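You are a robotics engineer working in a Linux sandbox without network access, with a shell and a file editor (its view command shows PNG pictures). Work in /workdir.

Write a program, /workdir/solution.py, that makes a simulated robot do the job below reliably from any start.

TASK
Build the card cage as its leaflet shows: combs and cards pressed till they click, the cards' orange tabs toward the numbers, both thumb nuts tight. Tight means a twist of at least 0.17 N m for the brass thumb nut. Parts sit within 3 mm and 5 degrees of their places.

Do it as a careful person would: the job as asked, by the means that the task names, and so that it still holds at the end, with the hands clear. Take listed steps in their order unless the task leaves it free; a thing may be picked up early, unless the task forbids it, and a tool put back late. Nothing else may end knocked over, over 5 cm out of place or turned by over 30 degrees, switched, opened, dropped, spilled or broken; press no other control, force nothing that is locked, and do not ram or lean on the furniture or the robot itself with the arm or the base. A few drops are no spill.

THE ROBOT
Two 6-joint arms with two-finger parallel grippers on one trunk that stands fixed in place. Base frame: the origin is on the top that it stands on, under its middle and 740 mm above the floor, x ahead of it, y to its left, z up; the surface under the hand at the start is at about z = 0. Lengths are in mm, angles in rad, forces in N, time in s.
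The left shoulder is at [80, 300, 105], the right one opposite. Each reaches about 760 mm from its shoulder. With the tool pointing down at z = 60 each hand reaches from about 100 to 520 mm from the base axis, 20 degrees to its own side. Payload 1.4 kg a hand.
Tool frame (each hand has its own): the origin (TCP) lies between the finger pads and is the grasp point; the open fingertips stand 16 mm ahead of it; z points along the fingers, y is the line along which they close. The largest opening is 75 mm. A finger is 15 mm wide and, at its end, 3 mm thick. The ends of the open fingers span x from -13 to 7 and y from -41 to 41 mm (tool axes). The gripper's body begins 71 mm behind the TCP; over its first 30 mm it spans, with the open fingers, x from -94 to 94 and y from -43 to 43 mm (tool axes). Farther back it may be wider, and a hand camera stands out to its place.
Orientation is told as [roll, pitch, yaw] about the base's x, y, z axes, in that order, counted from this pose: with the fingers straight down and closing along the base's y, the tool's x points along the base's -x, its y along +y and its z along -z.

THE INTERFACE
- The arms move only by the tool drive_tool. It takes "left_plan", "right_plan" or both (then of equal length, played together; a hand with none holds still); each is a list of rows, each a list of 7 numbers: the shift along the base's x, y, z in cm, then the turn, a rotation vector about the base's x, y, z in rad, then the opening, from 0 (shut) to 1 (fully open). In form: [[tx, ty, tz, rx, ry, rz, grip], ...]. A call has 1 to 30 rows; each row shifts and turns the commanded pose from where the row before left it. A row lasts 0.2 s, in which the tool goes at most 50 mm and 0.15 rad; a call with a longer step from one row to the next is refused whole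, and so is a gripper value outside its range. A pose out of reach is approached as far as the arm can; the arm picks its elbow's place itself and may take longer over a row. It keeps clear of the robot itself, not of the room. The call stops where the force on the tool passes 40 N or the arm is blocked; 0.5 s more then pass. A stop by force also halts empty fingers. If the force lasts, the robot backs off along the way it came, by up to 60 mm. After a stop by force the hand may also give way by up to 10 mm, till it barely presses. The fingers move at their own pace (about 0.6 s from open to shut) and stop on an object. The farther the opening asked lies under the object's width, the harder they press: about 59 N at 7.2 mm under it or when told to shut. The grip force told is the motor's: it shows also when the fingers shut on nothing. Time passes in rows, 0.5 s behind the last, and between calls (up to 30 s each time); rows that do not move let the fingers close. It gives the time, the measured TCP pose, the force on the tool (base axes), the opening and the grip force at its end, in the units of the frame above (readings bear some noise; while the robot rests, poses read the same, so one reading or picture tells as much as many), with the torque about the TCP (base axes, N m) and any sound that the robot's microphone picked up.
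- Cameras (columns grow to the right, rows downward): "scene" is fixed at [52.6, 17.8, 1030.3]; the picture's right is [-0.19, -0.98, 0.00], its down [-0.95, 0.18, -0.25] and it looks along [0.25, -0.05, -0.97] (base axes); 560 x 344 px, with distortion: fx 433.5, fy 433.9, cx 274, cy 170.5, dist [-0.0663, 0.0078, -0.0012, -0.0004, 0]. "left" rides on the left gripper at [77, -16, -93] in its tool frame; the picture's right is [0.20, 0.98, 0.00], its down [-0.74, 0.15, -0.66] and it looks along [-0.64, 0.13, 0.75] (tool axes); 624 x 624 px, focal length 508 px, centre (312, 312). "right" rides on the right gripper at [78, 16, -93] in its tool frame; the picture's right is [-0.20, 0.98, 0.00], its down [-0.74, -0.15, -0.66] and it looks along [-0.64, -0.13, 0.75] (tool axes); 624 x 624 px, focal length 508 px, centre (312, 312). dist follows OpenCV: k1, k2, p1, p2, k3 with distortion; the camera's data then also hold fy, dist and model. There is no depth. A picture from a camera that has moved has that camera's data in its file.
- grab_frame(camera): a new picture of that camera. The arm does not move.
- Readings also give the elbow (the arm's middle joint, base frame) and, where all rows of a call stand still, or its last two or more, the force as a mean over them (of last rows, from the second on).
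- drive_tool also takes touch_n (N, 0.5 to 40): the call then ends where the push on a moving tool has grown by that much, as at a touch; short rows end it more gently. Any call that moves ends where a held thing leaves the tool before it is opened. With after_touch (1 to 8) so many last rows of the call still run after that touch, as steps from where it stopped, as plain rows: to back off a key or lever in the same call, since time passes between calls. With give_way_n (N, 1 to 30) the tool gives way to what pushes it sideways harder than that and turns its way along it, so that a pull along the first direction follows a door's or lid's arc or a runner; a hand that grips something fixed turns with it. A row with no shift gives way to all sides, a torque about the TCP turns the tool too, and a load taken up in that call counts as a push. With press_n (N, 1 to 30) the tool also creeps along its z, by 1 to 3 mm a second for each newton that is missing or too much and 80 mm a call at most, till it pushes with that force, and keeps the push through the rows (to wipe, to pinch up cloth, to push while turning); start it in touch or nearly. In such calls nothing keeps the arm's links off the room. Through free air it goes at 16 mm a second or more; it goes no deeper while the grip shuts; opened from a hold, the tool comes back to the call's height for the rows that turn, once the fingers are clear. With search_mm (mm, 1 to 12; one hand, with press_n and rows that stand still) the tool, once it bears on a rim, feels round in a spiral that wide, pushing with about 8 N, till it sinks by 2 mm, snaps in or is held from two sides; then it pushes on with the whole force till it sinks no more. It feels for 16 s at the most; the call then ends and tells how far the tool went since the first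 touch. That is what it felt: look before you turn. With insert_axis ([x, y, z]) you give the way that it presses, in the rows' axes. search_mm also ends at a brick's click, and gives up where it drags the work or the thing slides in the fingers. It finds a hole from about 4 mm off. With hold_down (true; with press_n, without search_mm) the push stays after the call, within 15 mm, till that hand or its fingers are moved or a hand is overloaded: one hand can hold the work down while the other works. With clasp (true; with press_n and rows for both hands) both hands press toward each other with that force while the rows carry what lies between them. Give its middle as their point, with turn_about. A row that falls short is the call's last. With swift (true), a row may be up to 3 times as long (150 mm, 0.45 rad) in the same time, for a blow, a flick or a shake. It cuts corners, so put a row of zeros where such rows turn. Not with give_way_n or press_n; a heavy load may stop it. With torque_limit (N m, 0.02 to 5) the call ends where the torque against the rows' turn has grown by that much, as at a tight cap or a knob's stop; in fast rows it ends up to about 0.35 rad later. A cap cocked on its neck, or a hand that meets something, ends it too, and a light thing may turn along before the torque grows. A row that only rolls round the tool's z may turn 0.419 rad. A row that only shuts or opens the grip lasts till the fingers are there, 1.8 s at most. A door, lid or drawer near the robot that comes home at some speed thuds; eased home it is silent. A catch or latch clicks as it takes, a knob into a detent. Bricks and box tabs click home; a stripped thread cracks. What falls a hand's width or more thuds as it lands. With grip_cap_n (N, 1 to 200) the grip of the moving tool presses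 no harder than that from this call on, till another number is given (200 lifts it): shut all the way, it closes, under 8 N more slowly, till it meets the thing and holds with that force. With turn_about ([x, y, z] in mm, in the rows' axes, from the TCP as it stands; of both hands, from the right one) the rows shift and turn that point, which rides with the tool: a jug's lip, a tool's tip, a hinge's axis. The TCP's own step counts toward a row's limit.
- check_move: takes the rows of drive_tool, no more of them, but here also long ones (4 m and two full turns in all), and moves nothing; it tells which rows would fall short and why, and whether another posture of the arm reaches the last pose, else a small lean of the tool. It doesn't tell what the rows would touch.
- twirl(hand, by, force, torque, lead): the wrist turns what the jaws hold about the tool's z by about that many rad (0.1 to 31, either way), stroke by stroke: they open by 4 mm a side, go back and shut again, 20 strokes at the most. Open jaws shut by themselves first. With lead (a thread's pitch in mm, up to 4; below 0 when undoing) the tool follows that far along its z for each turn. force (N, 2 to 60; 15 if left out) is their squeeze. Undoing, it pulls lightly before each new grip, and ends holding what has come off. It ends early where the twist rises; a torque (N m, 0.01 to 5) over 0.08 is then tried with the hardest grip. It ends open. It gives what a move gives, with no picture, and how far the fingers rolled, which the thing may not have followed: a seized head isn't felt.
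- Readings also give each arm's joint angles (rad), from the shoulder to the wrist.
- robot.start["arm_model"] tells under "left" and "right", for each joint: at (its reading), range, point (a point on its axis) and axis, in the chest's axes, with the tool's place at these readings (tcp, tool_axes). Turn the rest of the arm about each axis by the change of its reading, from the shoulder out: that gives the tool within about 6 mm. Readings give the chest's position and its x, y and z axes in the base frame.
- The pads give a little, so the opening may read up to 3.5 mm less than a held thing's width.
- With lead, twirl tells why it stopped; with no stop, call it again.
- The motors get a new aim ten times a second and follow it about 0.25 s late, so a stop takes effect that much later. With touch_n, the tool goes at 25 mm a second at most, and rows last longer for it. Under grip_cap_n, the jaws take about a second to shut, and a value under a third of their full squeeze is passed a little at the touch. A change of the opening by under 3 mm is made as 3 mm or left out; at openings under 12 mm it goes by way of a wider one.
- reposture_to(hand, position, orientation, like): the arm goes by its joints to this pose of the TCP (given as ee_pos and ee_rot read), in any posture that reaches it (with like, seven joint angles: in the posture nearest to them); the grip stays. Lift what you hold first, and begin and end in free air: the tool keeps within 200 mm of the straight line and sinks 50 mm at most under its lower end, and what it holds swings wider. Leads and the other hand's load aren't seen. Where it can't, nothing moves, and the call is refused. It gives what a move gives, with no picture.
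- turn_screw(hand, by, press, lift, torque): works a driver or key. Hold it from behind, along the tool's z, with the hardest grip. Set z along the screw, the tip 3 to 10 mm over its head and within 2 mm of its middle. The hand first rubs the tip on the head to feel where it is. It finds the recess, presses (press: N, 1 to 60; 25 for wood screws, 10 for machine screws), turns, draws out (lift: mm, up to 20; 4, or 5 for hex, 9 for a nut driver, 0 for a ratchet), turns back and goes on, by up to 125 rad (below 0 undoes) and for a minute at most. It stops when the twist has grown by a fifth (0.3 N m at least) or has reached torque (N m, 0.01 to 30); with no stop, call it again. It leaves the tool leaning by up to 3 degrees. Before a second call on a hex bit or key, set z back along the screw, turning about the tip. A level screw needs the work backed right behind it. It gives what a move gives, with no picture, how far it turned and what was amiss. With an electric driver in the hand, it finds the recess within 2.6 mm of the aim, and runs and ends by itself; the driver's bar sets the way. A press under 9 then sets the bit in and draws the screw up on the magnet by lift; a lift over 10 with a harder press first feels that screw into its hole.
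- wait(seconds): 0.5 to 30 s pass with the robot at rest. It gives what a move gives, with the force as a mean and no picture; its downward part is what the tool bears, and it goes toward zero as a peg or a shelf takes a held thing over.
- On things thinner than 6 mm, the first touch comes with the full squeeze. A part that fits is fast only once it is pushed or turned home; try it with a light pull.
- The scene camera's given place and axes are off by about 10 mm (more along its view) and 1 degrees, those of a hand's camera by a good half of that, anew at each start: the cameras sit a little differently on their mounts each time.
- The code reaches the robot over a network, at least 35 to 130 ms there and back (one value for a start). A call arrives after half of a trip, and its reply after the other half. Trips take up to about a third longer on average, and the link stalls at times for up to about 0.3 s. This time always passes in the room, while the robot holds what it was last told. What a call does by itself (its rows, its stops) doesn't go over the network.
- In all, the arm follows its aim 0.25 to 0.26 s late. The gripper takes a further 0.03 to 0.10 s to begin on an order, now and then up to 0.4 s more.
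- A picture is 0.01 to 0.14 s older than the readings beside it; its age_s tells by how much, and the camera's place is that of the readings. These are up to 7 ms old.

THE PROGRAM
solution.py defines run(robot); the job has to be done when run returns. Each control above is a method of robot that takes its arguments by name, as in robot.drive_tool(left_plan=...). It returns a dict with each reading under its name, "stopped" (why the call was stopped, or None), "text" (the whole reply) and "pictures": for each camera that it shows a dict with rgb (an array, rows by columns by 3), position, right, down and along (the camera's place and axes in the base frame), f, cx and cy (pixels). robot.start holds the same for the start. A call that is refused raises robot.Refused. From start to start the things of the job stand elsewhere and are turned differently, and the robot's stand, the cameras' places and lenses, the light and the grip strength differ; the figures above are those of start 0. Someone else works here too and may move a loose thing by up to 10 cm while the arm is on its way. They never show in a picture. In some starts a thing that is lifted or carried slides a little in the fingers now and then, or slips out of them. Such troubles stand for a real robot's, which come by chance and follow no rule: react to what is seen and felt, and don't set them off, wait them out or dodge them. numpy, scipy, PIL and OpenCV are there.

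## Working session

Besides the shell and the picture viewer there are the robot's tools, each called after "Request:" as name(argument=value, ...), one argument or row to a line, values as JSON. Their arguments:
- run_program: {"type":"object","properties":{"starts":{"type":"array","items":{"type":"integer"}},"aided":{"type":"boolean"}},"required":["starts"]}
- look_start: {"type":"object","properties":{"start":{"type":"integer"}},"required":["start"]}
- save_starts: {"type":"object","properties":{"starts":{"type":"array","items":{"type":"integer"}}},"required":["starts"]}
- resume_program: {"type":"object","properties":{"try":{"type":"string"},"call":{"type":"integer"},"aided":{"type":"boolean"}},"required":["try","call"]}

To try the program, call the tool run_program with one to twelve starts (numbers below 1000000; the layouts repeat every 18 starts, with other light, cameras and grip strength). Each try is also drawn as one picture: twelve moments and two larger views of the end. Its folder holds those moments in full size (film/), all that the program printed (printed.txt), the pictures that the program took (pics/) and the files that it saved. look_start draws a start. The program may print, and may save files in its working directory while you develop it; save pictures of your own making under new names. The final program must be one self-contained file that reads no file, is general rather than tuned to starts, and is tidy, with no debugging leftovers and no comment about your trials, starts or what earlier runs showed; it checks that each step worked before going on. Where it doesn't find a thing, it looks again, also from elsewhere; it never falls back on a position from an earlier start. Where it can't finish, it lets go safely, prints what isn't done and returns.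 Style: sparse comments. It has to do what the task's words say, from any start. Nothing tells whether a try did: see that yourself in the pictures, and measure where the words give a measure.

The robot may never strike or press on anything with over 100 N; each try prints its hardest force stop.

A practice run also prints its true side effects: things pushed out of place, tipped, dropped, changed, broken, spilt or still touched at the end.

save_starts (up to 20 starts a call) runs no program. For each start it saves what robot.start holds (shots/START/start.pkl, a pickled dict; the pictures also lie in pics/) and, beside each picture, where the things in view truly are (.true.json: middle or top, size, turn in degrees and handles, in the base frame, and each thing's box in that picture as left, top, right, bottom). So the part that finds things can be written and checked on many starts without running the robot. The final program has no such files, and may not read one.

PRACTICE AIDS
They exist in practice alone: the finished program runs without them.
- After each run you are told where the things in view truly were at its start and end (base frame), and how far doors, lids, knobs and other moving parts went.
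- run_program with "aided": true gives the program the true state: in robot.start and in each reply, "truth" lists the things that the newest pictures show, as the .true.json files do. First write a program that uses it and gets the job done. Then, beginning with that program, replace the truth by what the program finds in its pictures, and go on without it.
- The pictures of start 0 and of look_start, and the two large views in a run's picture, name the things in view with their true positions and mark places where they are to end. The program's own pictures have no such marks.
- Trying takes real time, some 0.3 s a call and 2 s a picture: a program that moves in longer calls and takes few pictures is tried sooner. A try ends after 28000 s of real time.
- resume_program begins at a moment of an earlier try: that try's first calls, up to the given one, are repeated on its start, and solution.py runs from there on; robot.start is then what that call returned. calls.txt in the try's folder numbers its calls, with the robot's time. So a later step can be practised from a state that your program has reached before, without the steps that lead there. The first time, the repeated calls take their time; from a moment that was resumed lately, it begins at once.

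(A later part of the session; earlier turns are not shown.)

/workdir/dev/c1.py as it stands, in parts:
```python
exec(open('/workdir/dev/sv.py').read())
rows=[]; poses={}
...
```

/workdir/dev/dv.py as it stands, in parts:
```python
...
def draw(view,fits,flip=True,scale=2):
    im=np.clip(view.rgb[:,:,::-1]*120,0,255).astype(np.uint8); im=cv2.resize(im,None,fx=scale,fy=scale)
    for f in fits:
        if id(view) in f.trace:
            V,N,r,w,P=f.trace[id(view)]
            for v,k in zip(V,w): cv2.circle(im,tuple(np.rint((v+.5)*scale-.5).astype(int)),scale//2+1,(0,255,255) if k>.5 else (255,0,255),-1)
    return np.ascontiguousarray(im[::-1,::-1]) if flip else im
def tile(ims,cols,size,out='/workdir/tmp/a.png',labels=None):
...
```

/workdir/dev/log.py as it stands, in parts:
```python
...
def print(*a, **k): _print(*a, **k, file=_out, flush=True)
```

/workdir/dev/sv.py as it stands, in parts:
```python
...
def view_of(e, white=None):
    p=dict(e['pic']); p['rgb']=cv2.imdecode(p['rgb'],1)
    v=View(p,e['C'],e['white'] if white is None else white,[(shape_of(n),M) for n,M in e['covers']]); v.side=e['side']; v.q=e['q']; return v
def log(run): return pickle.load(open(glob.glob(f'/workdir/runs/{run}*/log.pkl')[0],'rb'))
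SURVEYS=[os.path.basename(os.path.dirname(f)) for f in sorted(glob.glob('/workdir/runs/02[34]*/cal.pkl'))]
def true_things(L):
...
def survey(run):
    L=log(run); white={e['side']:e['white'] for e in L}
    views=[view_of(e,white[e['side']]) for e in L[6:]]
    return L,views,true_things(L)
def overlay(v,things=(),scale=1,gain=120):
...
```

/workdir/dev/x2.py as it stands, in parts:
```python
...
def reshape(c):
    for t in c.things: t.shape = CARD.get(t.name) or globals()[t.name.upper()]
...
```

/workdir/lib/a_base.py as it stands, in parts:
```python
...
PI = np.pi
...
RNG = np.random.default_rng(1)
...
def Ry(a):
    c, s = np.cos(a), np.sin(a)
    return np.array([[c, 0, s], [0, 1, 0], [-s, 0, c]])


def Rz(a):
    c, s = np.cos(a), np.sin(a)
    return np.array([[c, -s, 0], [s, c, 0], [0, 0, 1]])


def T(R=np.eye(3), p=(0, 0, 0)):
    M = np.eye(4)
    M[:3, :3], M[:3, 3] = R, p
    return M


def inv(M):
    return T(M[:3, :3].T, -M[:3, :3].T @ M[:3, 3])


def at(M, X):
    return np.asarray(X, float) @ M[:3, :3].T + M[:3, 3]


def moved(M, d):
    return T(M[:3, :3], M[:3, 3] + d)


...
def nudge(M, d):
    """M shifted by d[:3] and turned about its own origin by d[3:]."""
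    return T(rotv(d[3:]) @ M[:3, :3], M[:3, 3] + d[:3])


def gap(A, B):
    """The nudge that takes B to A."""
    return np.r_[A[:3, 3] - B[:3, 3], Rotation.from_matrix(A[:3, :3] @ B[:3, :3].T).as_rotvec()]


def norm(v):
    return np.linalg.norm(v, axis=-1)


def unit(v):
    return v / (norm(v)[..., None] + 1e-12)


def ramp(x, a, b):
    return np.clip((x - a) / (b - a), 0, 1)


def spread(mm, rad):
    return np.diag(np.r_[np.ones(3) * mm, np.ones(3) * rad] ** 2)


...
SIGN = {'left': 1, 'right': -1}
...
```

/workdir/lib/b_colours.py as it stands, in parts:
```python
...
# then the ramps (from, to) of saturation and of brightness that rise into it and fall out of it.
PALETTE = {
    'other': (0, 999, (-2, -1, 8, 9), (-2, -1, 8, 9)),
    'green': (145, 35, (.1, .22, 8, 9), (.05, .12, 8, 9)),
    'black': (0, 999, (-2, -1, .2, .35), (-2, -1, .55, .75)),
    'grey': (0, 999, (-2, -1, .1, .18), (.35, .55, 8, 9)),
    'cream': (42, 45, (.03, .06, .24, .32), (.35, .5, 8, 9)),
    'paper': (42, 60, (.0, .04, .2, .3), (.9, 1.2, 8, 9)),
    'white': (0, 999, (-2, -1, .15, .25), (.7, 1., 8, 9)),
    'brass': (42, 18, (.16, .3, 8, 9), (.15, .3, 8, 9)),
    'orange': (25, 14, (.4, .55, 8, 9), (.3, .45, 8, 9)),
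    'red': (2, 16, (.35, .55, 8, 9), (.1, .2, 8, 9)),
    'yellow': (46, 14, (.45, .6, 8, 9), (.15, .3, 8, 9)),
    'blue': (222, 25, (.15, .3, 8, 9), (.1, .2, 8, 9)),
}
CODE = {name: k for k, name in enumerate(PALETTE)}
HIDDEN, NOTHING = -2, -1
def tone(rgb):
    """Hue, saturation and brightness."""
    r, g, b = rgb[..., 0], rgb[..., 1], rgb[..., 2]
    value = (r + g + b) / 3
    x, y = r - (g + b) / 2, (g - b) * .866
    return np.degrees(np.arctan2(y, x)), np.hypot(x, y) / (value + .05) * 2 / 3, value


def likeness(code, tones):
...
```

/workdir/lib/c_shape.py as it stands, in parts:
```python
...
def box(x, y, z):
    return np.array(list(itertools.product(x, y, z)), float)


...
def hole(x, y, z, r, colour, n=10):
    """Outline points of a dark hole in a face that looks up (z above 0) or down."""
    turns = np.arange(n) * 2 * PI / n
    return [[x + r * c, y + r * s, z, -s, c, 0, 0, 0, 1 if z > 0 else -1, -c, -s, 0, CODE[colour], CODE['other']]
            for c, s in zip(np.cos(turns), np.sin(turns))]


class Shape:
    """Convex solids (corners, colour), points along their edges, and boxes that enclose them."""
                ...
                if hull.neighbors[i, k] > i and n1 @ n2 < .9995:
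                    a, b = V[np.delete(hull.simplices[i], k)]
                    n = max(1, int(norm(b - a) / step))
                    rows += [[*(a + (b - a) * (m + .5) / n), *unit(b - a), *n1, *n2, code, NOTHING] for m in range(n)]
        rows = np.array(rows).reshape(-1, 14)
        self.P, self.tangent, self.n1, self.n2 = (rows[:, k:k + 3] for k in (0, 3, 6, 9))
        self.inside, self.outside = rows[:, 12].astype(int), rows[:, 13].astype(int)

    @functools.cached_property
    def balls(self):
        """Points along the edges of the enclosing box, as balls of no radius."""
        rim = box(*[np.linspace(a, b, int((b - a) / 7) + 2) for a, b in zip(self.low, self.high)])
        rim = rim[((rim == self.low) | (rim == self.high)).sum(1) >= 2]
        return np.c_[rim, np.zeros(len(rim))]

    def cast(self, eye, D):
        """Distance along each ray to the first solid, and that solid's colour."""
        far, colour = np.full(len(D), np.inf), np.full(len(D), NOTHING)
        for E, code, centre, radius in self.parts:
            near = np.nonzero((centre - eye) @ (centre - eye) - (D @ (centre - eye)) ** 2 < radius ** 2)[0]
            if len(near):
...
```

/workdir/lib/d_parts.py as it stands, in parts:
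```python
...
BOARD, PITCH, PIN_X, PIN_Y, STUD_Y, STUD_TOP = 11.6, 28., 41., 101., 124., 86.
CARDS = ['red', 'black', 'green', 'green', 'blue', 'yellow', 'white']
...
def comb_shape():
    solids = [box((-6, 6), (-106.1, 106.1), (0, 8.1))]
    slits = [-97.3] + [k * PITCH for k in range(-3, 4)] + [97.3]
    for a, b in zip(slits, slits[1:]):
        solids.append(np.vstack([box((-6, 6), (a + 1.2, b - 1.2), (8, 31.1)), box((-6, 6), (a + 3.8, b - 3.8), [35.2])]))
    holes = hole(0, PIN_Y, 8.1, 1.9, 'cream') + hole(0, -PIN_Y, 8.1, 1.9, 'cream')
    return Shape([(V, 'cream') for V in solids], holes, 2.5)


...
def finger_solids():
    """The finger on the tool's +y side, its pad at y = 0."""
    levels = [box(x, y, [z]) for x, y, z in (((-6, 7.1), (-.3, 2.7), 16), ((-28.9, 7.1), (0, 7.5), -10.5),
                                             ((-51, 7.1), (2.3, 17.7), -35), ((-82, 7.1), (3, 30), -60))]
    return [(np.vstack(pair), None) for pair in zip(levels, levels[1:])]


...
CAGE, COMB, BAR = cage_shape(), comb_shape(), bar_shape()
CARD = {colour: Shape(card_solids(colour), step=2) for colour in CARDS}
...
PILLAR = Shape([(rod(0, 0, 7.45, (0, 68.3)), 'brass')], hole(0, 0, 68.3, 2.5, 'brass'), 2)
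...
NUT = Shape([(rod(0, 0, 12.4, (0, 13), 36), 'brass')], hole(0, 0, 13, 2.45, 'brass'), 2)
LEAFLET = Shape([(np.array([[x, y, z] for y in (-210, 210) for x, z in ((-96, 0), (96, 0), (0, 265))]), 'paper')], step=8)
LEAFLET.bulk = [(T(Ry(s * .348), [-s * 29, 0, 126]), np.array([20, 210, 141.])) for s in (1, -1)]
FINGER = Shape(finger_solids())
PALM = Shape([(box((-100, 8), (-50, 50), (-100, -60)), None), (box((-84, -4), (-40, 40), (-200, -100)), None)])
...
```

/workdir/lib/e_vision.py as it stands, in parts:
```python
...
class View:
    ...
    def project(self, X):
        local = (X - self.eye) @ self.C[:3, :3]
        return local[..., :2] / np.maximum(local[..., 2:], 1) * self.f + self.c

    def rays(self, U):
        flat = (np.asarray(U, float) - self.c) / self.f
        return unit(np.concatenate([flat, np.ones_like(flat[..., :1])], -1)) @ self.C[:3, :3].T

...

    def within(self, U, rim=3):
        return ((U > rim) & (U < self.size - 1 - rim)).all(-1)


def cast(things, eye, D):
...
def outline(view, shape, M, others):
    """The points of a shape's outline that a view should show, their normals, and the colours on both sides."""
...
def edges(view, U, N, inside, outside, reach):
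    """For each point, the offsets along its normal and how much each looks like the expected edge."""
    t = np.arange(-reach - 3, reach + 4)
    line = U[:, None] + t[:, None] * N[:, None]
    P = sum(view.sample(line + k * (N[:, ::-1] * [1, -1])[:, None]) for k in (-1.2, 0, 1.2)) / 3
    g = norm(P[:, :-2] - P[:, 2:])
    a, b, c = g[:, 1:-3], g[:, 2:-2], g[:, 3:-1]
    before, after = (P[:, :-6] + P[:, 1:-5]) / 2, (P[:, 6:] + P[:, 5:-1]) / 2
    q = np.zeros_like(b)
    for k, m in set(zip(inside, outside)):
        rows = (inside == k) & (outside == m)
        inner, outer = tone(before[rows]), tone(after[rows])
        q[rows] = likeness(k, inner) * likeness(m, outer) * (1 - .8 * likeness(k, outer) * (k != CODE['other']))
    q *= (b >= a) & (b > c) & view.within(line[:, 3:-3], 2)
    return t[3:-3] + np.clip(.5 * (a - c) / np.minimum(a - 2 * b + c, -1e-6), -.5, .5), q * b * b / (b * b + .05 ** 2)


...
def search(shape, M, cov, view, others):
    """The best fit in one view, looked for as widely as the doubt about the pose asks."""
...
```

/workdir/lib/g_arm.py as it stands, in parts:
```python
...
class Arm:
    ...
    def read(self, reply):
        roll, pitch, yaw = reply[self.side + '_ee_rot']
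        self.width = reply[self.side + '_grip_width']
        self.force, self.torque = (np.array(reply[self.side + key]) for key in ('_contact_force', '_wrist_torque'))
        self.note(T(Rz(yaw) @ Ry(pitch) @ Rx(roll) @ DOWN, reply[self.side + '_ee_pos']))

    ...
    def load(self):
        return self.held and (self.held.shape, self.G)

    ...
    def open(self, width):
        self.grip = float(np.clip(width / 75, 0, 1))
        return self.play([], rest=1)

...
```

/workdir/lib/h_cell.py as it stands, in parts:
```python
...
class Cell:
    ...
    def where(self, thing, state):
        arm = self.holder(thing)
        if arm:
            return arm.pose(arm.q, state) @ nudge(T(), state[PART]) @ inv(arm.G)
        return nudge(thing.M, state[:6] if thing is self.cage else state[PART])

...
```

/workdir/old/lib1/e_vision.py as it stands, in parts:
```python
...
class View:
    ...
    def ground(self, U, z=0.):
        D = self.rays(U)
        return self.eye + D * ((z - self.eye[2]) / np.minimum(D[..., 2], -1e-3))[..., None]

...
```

```bash
cd /workdir; python3 - <<'E'
p='/workdir/lib/b_colours.py'; s=open(p).read()
a=s.index('PALETTE = {'); b=s.index('CODE =')
s=s[:a]+'''PALETTE = {
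    'other': (0, 999, (-2, -1, 8, 9), (-2, -1, 8, 9)),
    'green': (143, 28, (.07, .18, 8, 9), (.03, .08, 8, 9)),
    'black': (0, 999, (-2, -1, .2, .35), (-2, -1, .45, .65)),
    'grey': (0, 999, (-2, -1, .1, .18), (.25, .42, 8, 9)),
    'cream': (45, 32, (.025, .05, .18, .28), (.2, .35, 8, 9)),
    'paper': (40, 35, (.025, .045, .16, .26), (.5, .8, 8, 9)),
    'white': (50, 45, (.012, .03, .12, .2), (.25, .42, 8, 9)),
    'brass': (44, 16, (.13, .28, 8, 9), (.08, .16, 8, 9)),
    'orange': (23, 13, (.3, .5, 8, 9), (.15, .3, 8, 9)),
    'red': (3, 14, (.25, .45, 8, 9), (.05, .12, 8, 9)),
    'yellow': (46, 13, (.2, .38, 8, 9), (.1, .2, 8, 9)),
    'blue': (225, 22, (.1, .25, 8, 9), (.06, .14, 8, 9)),
}
'''+s[b:]
open(p,'w').write(s)
p='/workdir/lib/e_vision.py'; s=open(p).read()
s=s.replace("""    return t[3:-3] + np.clip(.5 * (a - c) / np.minimum(a - 2 * b + c, -1e-6), -.5, .5), q * b * b / (b * b + .05 ** 2)""",
"""    faint = .012 + .03 * P[:, 3:-3].mean(-1)
    return t[3:-3] + np.clip(.5 * (a - c) / np.minimum(a - 2 * b + c, -1e-6), -.5, .5), q * b * b / (b * b + faint ** 2)""")
open(p,'w').write(s)
p='/workdir/dev/sv.py'; s=open(p).read()
s=s.replace("""    L=log(run); white={e['side']:e['white'] for e in L}
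""","""    L=log(run); white={s:table_white([view_of(e,np.ones(3)) for e in L if e['side']==s][:3]) for s in SIGN}
""").replace("    return L,views,true_things(L)","""    things=true_things(L)
    if os.path.exists('/workdir/tmp/poses.pkl'):
        for t,(n,M) in zip(things,pickle.load(open('/workdir/tmp/poses.pkl','rb')).get(run,[])): t.M=M
    return L,views,things""")
open(p,'w').write(s)
E
cat >> lib/e_vision.py <<'E'
def table_white(views):
    """The colour of the lit table top in front of the robot."""
    grid, found = box(np.arange(60, 330, 6), np.arange(-340, 340, 6), [0]), []
    for view in views:
        U = view.project(grid)
        free = view.within(U) & np.isinf(cast(view.covers, view.eye, unit(grid - view.eye))[0])
        found += list(view.picture['rgb'][tuple(np.rint(U[free]).astype(int).T[::-1])] + .1)
    value = np.mean(found, 1)
    hues = np.array(found) / value[:, None]
    return hues[(norm(hues - np.median(hues, 0)) < .05) & (value > 60)].mean(0) * np.percentile(value, 65)


E
cat > dev/c3.py <<'E'
exec(open('/workdir/dev/sv.py').read())
res={}; bad=[]
for run in SURVEYS[::int(sys.argv[1])]:
    L,views,things=survey(run); print(run,views[0].white,views[7].white)
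    for t in things:
        if not t.kind: continue
        others=[(o.shape,o.M) for o in things if o is not t]
        for v in views:
            if norm(t.centre-v.eye)>330: continue
            n=len(outline(v,t.shape,t.M,others)[0])
            if n<25: continue
            cov=spread(2,.01); f=search(t.shape,t.M,cov,v,others)
            g=search(t.shape,moved(t.M,[RNG.choice([-25,25]),RNG.choice([-25,25]),0]),cov,v,others)
            res.setdefault(t.name,[]).append((f.share,g.share*(g.count>20),norm(at(f.M,t.shape.middle)-t.centre)))
            if f.share<.6 and len(bad)<400:
                im=draw(v,[f],False,2); u=np.clip(v.project(t.centre)*2,250,1248-250).astype(int); bad.append((f'{t.name} {f.share:.2f}',np.ascontiguousarray(im[u[1]-250:u[1]+250,u[0]-250:u[0]+250][::-1,::-1])))
for k,r in res.items():
    r=np.array(r); print('%-8s'%k,len(r),'share',np.percentile(r[:,0],[2,10,50]),'absent',np.percentile(r[:,1],[50,90,98]),'move',np.percentile(r[:,2],[50,90,98]))
sel=RNG.permutation(len(bad))[:24]; print(len(bad))
tile([bad[k][1] for k in sel],6,330,labels=[bad[k][0] for k in sel])
E
time python3 dev/c3.py 1
```

```text
023_start19 [142.82 138.52 132.96] [143.2  141.56 138.64]
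023_start21 [110.35 116.99 118.96] [99.14 94.96 89.2 ]
023_start26 [127.72 127.65 126.13] [116.49 116.89 115.92]
023_start29 [142.27 139.28 135.75] [135.63 141.24 140.43]
024_start22 [150.08 140.68 135.53] [137.87 131.38 127.25]
024_start23 [142.64 146.29 149.37] [125.27 127.09 129.94]
024_start27 [152.41 146.67 141.22] [131.47 132.59 130.29]
024_start31 [128.63 131.05 133.87] [139.45 138.06 135.78]
024_start32 [150.15 146.54 135.61] [144.72 147.64 145.5 ]
024_start33 [136.56 138.87 141.87] [129.32 131.03 132.94]
024_start35 [135.41 131.97 127.92] [138.7  137.93 134.38]
pillar   42 share [0.67 0.8  0.95] absent [0.   0.05 0.13] move [1.06 2.77 4.  ]
bar      47 share [0.58 0.88 0.98] absent [0.   0.21 0.49] move [1.56 4.59 5.25]
comb     113 share [0.6  0.74 0.91] absent [0.05 0.27 0.52] move [1.15 3.11 4.69]
red      44 share [0.64 0.76 0.95] absent [0.02 0.13 0.24] move [1.23 2.35 3.21]
black    29 share [0.52 0.65 0.96] absent [0.09 0.34 0.42] move [0.97 2.95 3.97]
green    74 share [0.62 0.71 0.93] absent [0.07 0.19 0.29] move [1.13 3.47 4.58]
yellow   31 share [0.76 0.84 0.95] absent [0.02 0.16 0.26] move [1.28 3.74 4.29]
white    43 share [0.48 0.71 0.92] absent [0.07 0.24 0.32] move [1.16 2.66 3.68]
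nut      54 share [0.5  0.58 0.71] absent [0.   0.   0.09] move [1.64 3.26 4.71]
blue     28 share [0.62 0.76 0.94] absent [0.07 0.24 0.33] move [1.55 3.38 5.18]
21
real	0m41.121s
user	0m40.919s
sys	0m0.388s
```

View /workdir/tmp/a.png

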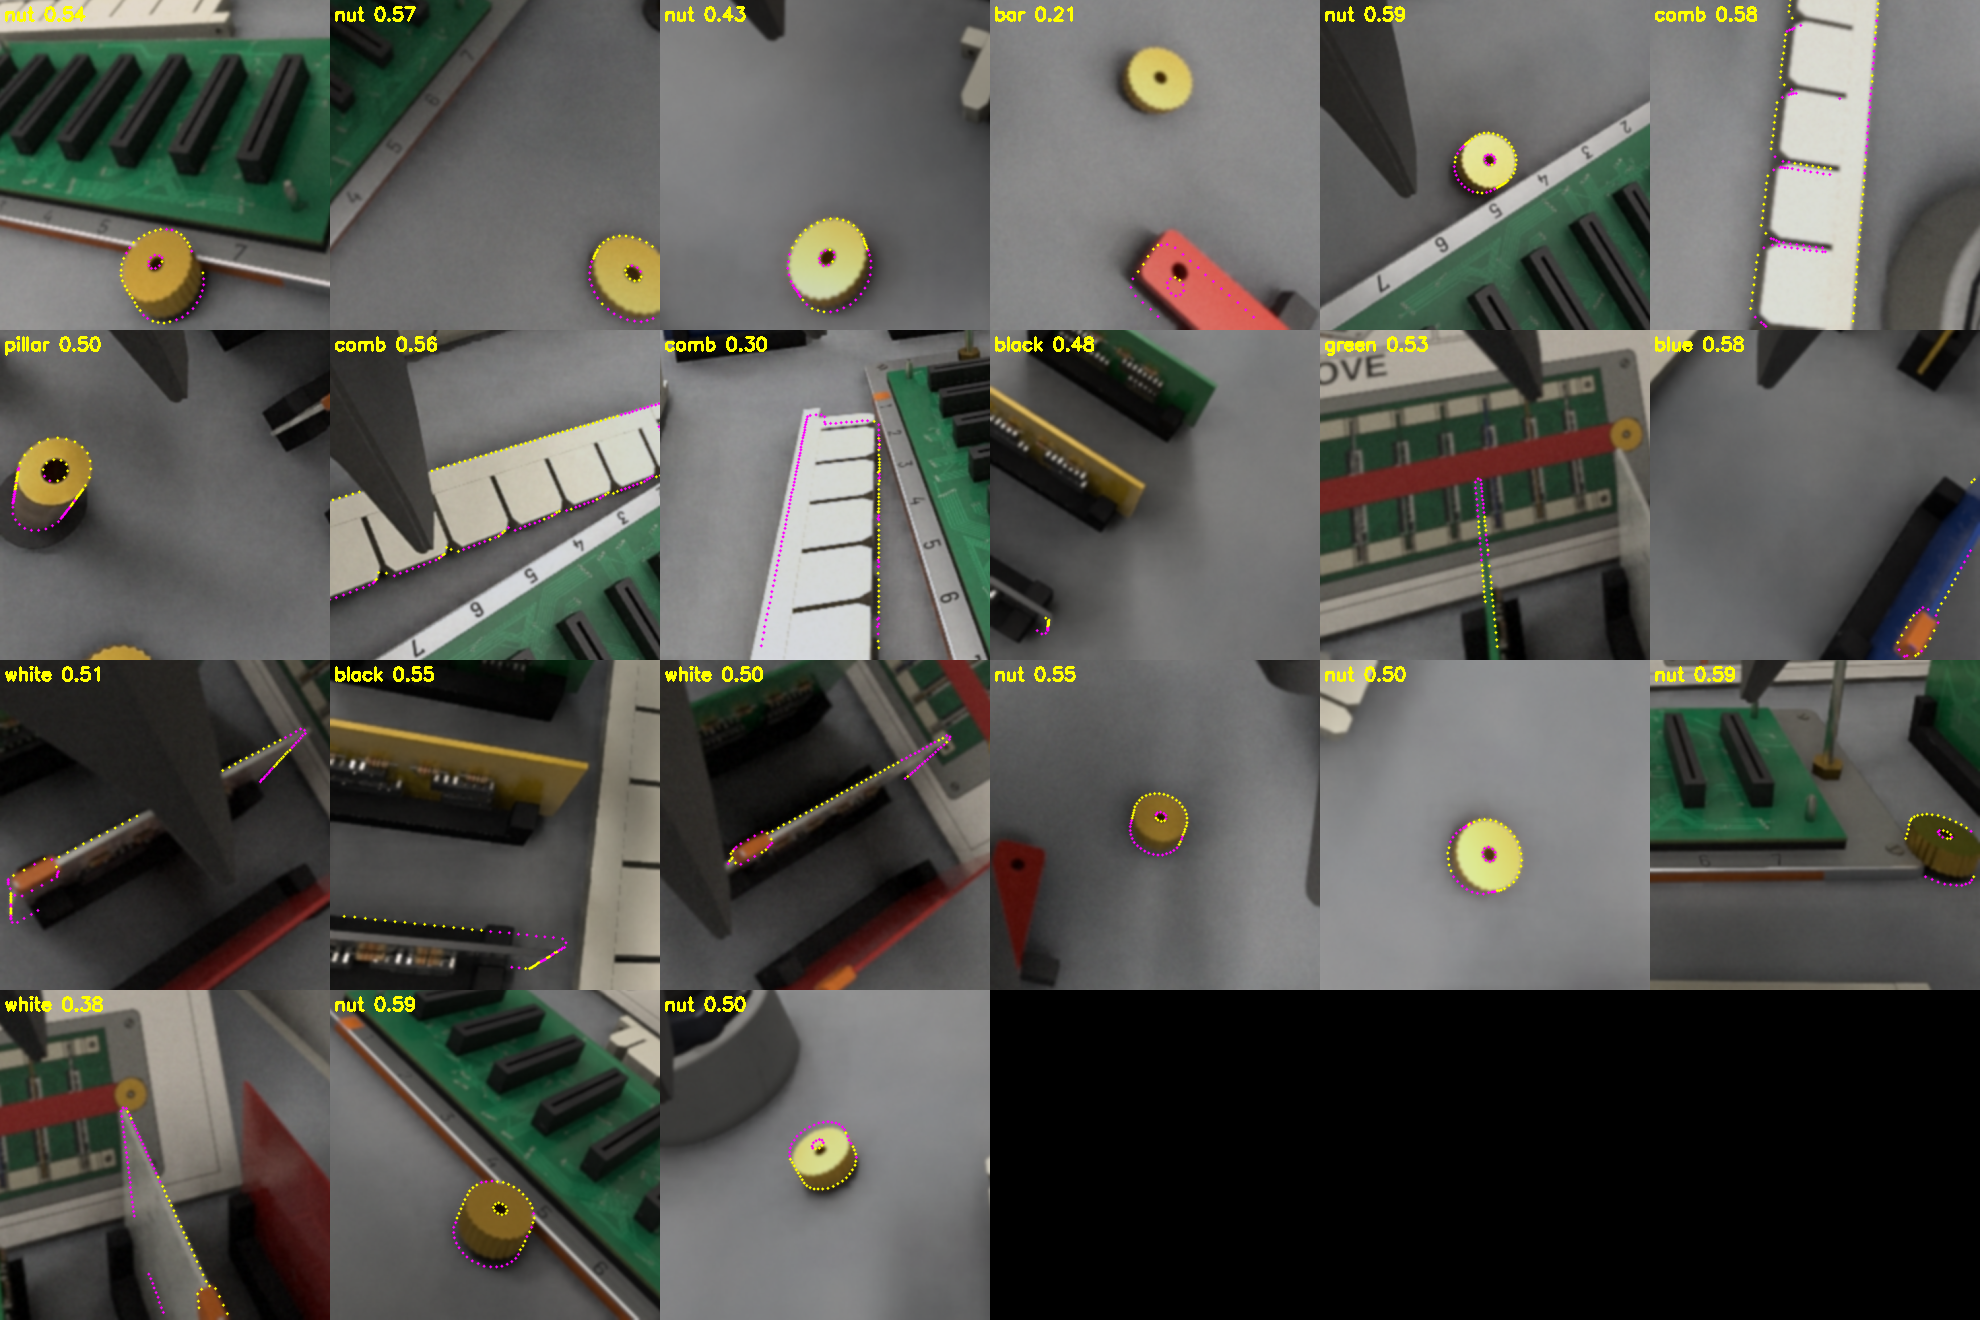

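```bash
cd /workdir; python3 - <<'E'
exec(open('/workdir/dev/sv.py').read())
L,views,things=survey('023_start29')
bar=[t for t in things if t.name=='bar'][0]; ims=[]
def crop(v,X,r=110):
    u=np.clip(v.project(X),r,624-r).astype(int); return np.ascontiguousarray(np.clip(v.rgb[u[1]-r:u[1]+r,u[0]-r:u[0]+r,::-1]*150,0,255).astype(np.uint8)[::-1,::-1])
for run,X in (('024_start27',[214,-250+70,5]),('024_start27',[214,-250-70,5]),('024_start35',[214,-50-70,5]),('024_start33',[214,-50+70,5]),('024_start35',[398,365,10])):
    L,views,things=survey(run); X=np.array(X,float)
    vs=sorted([v for v in views if v.within(v.project(X),50) and np.isinf(cast(v.covers,v.eye,unit(X-v.eye)[None])[0])],key=lambda v:norm(v.eye-X))[:3]
    ims+=[crop(v,X) for v in vs]
tile(ims,5,380)
E
```

```text
(no output)
```

View /workdir/tmp/a.png

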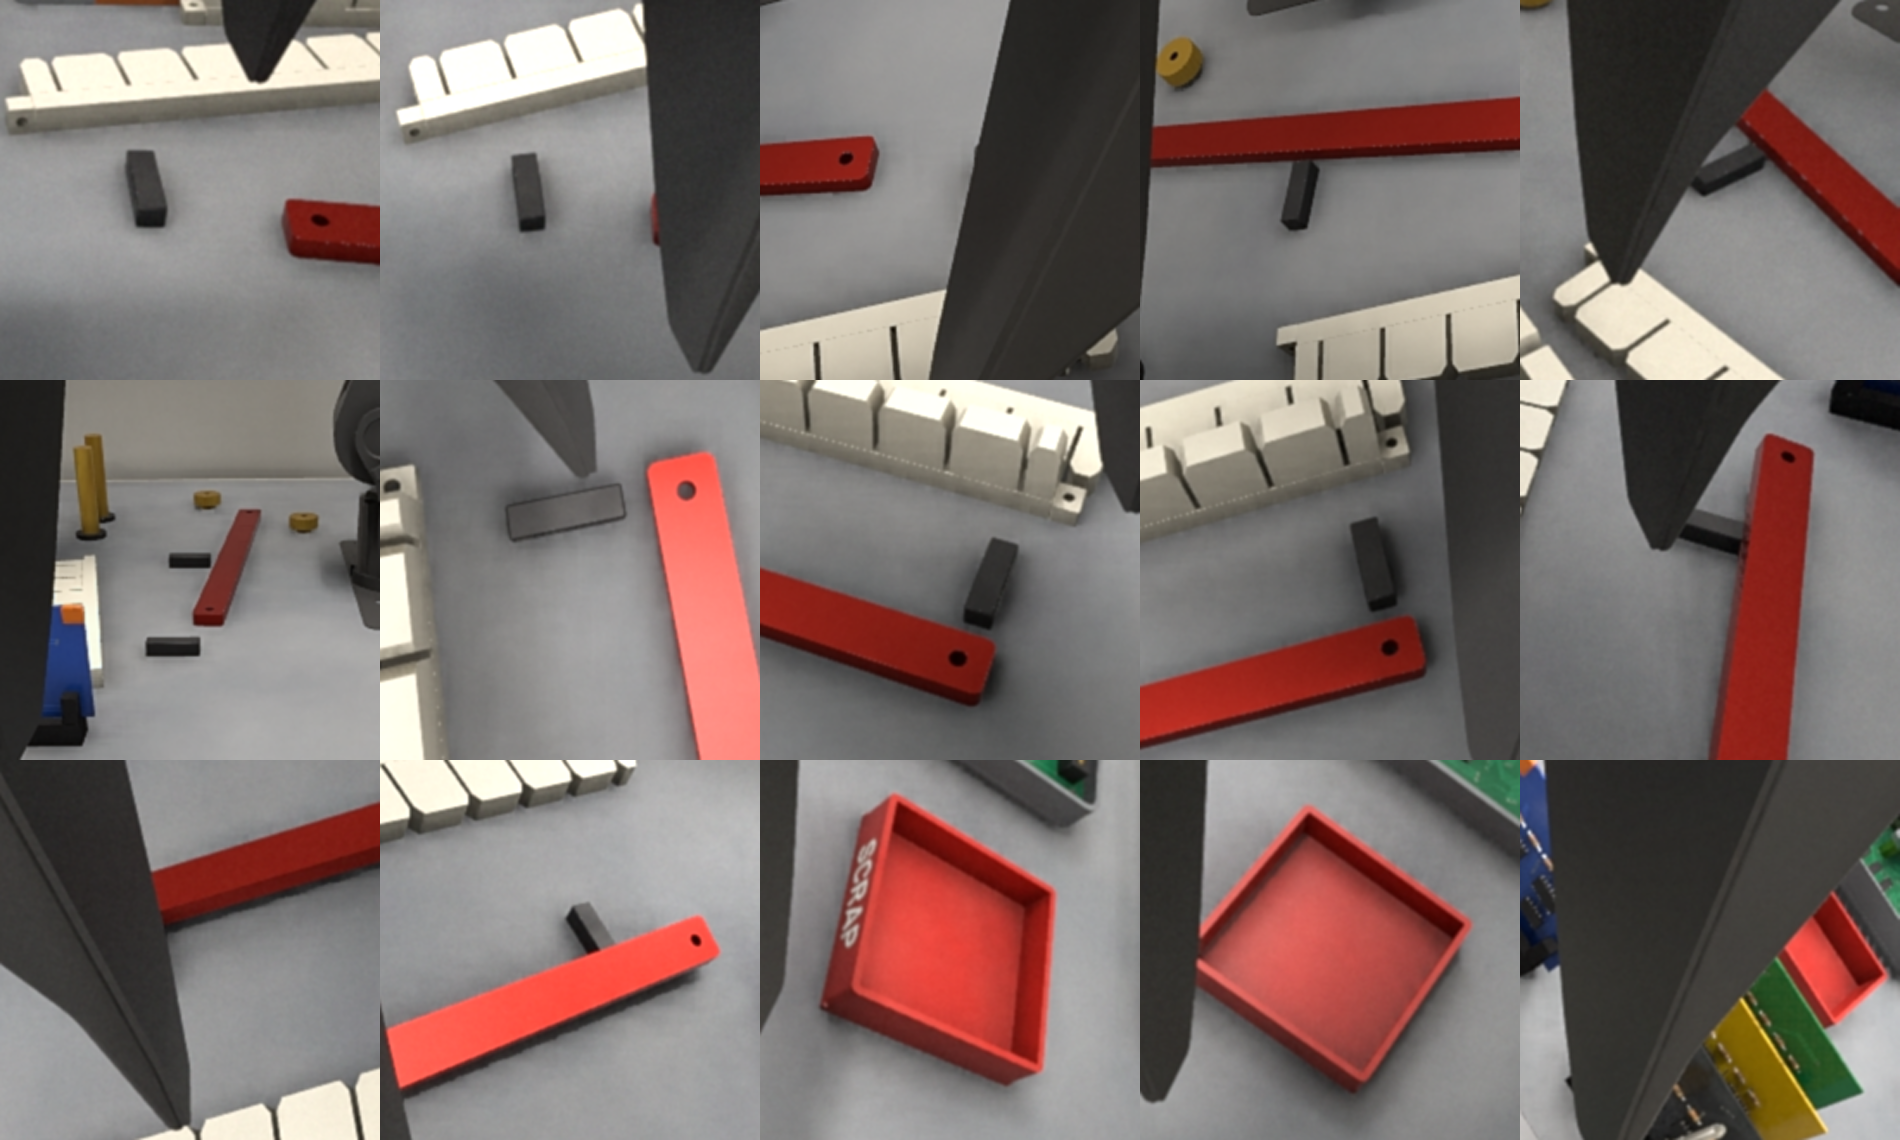

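```bash
cd /workdir; python3 - <<'E'
p='/workdir/lib/d_parts.py'; s=open(p).read()
s=s.replace("FINGER = Shape(finger_solids())","""TRAY = Shape([(box((-45, 45), (-45, 45), (0, 22)), 'red')], step=4)
REST = Shape([(box((-16, 16), (-5, 5), (0, 9)), 'black')], step=2)
FINGER = Shape(finger_solids())""")
s=s.replace("holes = hole(0, PIN_Y, 8.1, 1.9, 'cream') + hole(0, -PIN_Y, 8.1, 1.9, 'cream')","holes = [mark for y in (PIN_Y, -PIN_Y) for z in (0, 8.1) for mark in hole(0, y, z, 1.9, 'cream')]")
open(p,'w').write(s)
p='/workdir/lib/c_shape.py'; s=open(p).read()
s=s.replace("CODE[colour], CODE['other']]","CODE[colour], CODE['other']]")
open(p,'w').write(s)
p='/workdir/lib/e_vision.py'; s=open(p).read()
s=s.replace("""        q[rows] = likeness(k, inner) * likeness(m, outer) * (1 - .8 * likeness(k, outer) * (k != CODE['other']))""",
"""        same = likeness(k, outer) * (k != CODE['other']) * ramp(outer[2] / (inner[2] + .02), .3, .55) ** (k == CODE['brass'])
        q[rows] = likeness(k, inner) * likeness(m, outer) * (1 - .8 * same)""") if 0 else s
s=s.replace("""    def within(self""","""    @functools.cached_property
    def tones(self):
        return tone(cv2.resize(self.rgb, None, fx=.5, fy=.5, interpolation=cv2.INTER_AREA))

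    def within(self""")
open(p,'w').write(s)
E
cat > lib/f_find.py <<'E'
# ---------------------------------------------------------------- finding things

GRID = 2.5
CAMERA_DOUBT = spread(2.2, .008)


def refine(shape, M, cov, views, others, most=4):
    """Fits a shape in the views that show it best, each with its own camera error; gives pose and share found."""
    def worth(view):
        return len(outline(view, shape, M, others)[0]) / norm(at(M, shape.middle) - view.eye) ** 1.5

    near = [view for view in views if view.within(view.project(at(M, shape.corners[::3]))).any()]
    found, count = 0, 20
    for view in sorted(near, key=worth, reverse=True)[:most]:
        S = cov + CAMERA_DOUBT
        fit = search(shape, M, S, view, others)
        found, count = found + fit.found, count + fit.count
        if fit.share > .5:
            gain = cov @ np.linalg.inv(S)
            M, cov = nudge(M, gain @ gap(fit.M, M)), cov - gain @ (S - fit.cov) @ gain.T
    return M, found / count


class Plan:
    """A patch of the table seen from above: maps of how well some views agree on a colour at a height."""

    def __init__(self, views, low, high, scenery):
        self.views, self.low, self.known = views, np.array(low, float), {}
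        self.size = tuple(((np.array(high) - low) / GRID).astype(int)[::-1])
        self.ground = np.stack(np.meshgrid(*map(np.arange, self.size))[::-1], -1) * GRID + self.low
        for view in views:
            self.known[view] = (np.full(156 * 156, np.inf), np.full(156 * 156, NOTHING))
            self.cover(view.covers, [view])
        self.cover(scenery)

    def cover(self, things, views=None):
        """Notes known things, which hide what lies behind them and explain their own colour."""
        self.layers = {}
        for view in views or self.views:
            pixels = (np.stack(np.meshgrid(np.arange(156), np.arange(156)), -1).reshape(-1, 2) + .5) * view.size / 156 - .5
            (far, colour), (nearest, colours) = cast(things, view.eye, view.rays(pixels)), self.known[view]
            colours[far < nearest] = colour[far < nearest]
            np.minimum(nearest, far, out=nearest)

    def layer(self, code, z):
        if (code, z) not in self.layers:
            X, total, weight = np.dstack([self.ground, np.full(self.size[::-1], z)]).astype(np.float32), 0, .5
            for view in self.views:
                far, colour = (a.reshape(156, 156) for a in self.known[view])
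                far = cv2.erode(np.where(colour == code, 0, np.minimum(far, 900)).astype(np.float32), np.ones((3, 3)))
                U = ((view.project(X) + .5) / view.size).astype(np.float32)
                like, far = (cv2.remap(a, U * len(a) - .5, None, cv2.INTER_LINEAR)
                             for a in (likeness(code, view.tones).astype(np.float32), far))
                distance = norm(X - view.eye)
                trust = (distance < far + 9) * ramp(distance, 750, 250)
                total, weight = total + trust * like, weight + trust
            self.layers[code, z] = (total / weight).astype(np.float32)
        return self.layers[code, z]

    def candidates(self, shape, rest, turns, most):
        """The best poses, with their scores, for a shape that rests in a given way and is turned by one of `turns`."""
        corners = at(rest, shape.corners)
        low, high = corners.min(0), corners.max(0)
        reach = np.arange(-(n := int(norm(corners[:, :2]).max() / GRID) + 5), n + 1) * GRID
        slices = []
        for share in (.6,) if high[2] - low[2] < 25 else (.3, .6, .93):
            z = round(low[2] + share * (high[2] - low[2]))
            X = at(inv(rest), box(reach, reach, [z]))
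            masks = {}
            for E, code, _, _ in shape.parts:
                masks[code] = masks.get(code, False) | ((X @ E[:, :3].T + E[:, 3]).max(1) < 1.4).reshape(len(reach), -1)
            for code, mask in masks.items():
                if code > 0 and code != CODE['grey'] and mask.any():
                    inner, outer = (cv2.dilate(np.float32(mask), np.ones((k, k))) for k in (3, 9))
                    slices.append((self.layer(code, z), np.float32(mask / mask.sum() - .6 * (outer - inner) / (outer - inner).sum())))
        scores = []
        for turn in turns:
            A = cv2.getRotationMatrix2D((n, n), np.degrees(turn), 1)
            scores.append(sum(cv2.filter2D(layer, -1, cv2.warpAffine(kernel, A, kernel.shape), borderType=cv2.BORDER_CONSTANT)
                              for layer, kernel in slices) / len(slices))
        best, turn, found = np.max(scores, 0), np.argmax(scores, 0), []
        for _ in range(most):
            spot = np.unravel_index(best.argmax(), best.shape)
            found.append((best[spot], T(Rz(turns[turn[spot]]), [*self.ground[spot], 0]) @ rest))
            best[norm(self.ground - self.ground[spot]) < 16] = 0
        return found


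E
cat > dev/d1.py <<'E'
exec(open('/workdir/dev/sv.py').read())
def turns(n,span=2*PI): return np.arange(n)*span/n
LIE=T(Ry(PI/2),[-17.6,0,6])
S={'leaflet':(LEAFLET,[(T(),np.arange(-5,6)*.06)]),'tray':(TRAY,[(T(),turns(9,PI/2))]),'bar':(BAR,[(T(p=[0,0,5]),turns(60,PI))]),
   'comb':(COMB,[(T(),turns(60,PI)),(LIE,turns(120))]),'pillar':(PILLAR,[(T(p=[0,0,4]),[0])]),'nut':(NUT,[(T(),[0])]),'rest':(REST,[(T(),turns(12,PI))])}
for c in set(CARDS): S[c]=(CARD[c],[(T(p=[0,0,5]),turns(48))])
for run in sys.argv[1:] or SURVEYS:
    L,views,things=survey(run); K=things[0].M[:3,3]; t0=time.time()
    known=[(t.shape,t.M) for t in things if t.name in('cage','trunk','leaflet')]
    plan=Plan(views,(0,K[1]-380),(K[0]+260,K[1]+500),known); print(run,'%.1f'%(time.time()-t0))
    for name in ['tray','bar','comb','red','green','yellow','blue','white','black','pillar','nut','rest']:
        shape,rests=S[name]; t0=time.time()
        C=sorted([c for rest,tt in rests for c in plan.candidates(shape,rest,tt,3)],key=lambda c:-c[0]); t1=time.time()
        out=[]
        for s,M in C[:4]:
            mine=[t for t in things if t.name==name]; d=[norm(at(M,shape.middle)-t.centre) for t in mine]
            a=0 if not d else np.degrees(np.arccos(np.clip(abs(M[:3,1]@mine[np.argmin(d)].M[:3,1]),0,1)))*(name not in('nut','pillar'))
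            out.append('%.2f/%s'%(s,'%.0f,%.0f'%(min(d),a) if d else at(M,shape.middle)[:2]-K[:2]))
        print('  %-7s'%name,' '.join(out),' %.1fs'%(t1-t0))
        plan.cover([(t.shape,t.M) for k,t in enumerate(things) if t.name==name or t.name in('peg','holder') and things[k-1].name==name]+([(shape,C[0][1])] if name=='tray' else []))
E
python3 dev/d1.py 023_start29 024_start35 024_start31
```

```text
023_start29 0.7
  tray    0.71/[-23.  427.5] 0.57/[-40.5 427.5] 0.54/[ -5.5 427.5]  0.4s
  bar     0.73/2,3 0.68/18,3 0.67/16,3  0.5s
  comb    0.80/3,1 0.74/17,1 0.74/15,1 0.68/437,37  2.0s
  red     0.50/2,0 0.30/16,0 0.29/19,0  1.8s
  green   0.49/2,0 0.38/2,1 0.31/19,30  1.8s
  yellow  0.47/2,2 0.31/427,90 0.27/400,90  1.8s
  blue    0.40/1,1 0.27/17,1 0.27/52,7  1.8s
  white   0.47/1,0 0.46/305,0 0.46/290,0  1.7s
  black   0.46/2,1 0.36/24,38 0.35/459,1  1.7s
  pillar  0.64/2,0 0.61/1,0 0.45/418,0  0.7s
  nut     0.85/1,0 0.75/2,0 0.31/17,0  0.2s
  rest    0.74/[-203.  -75.] 0.60/[ -10.5 -210. ] 0.57/[ 242.  -217.5]  0.3s
024_start35 0.6
  tray    0.74/[-18.  427.5] 0.58/[-35.5 427.5] 0.55/[-18. 410.]  0.3s
  bar     0.78/5,1 0.73/16,1 0.73/21,1  0.4s
  comb    0.67/471,88 0.65/461,88 0.65/450,88 0.62/3,1  1.9s
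  red     0.56/2,1 0.35/16,1 0.35/20,1  1.7s
  green   0.52/2,0 0.44/2,1 0.28/19,30  1.7s
  yellow  0.55/2,2 0.33/16,2 0.29/19,2  1.6s
  blue    0.52/2,1 0.31/50,8 0.30/21,30  1.7s
  white   0.45/206,0 0.45/194,0 0.45/219,0  1.7s
  black   0.50/2,1 0.39/488,1 0.38/473,1  1.7s
  pillar  0.62/2,0 0.62/2,0 0.41/422,0  0.6s
  nut     0.82/1,0 0.77/2,0 0.25/279,0  0.2s
  rest    0.68/[-205.5  -75. ] 0.61/[ 242. -250.] 0.59/[ -18. -255.]  0.3s
024_start31 0.7
  tray    0.73/[-20.5 430. ] 0.57/[-20.5 447.5] 0.57/[-20.5 412.5]  0.3s
  bar     0.74/4,1 0.69/17,1 0.68/19,1  0.5s
  comb    0.70/3,1 0.68/629,90 0.66/598,90 0.66/584,90  2.0s
  red     0.52/1,2 0.33/16,2 0.29/19,2  1.7s
  green   0.45/3,2 0.37/3,1 0.27/17,2  1.7s
  yellow  0.50/2,2 0.37/19,2 0.35/16,2  1.7s
  blue    0.46/2,1 0.30/52,8 0.29/16,1  1.8s
  white   0.48/146,4 0.48/151,4 0.48/158,4  1.7s
  black   0.42/5,8 0.29/441,1 0.29/15,22  1.7s
  pillar  0.67/1,0 0.55/3,0 0.37/426,0  0.8s
  nut     0.82/1,0 0.75/1,0 0.26/15,0  0.3s
  rest    0.59/[ -20.5 -252.5] 0.59/[ -10.5 -212.5] 0.57/[-210.5  -80. ]  0.3s
```

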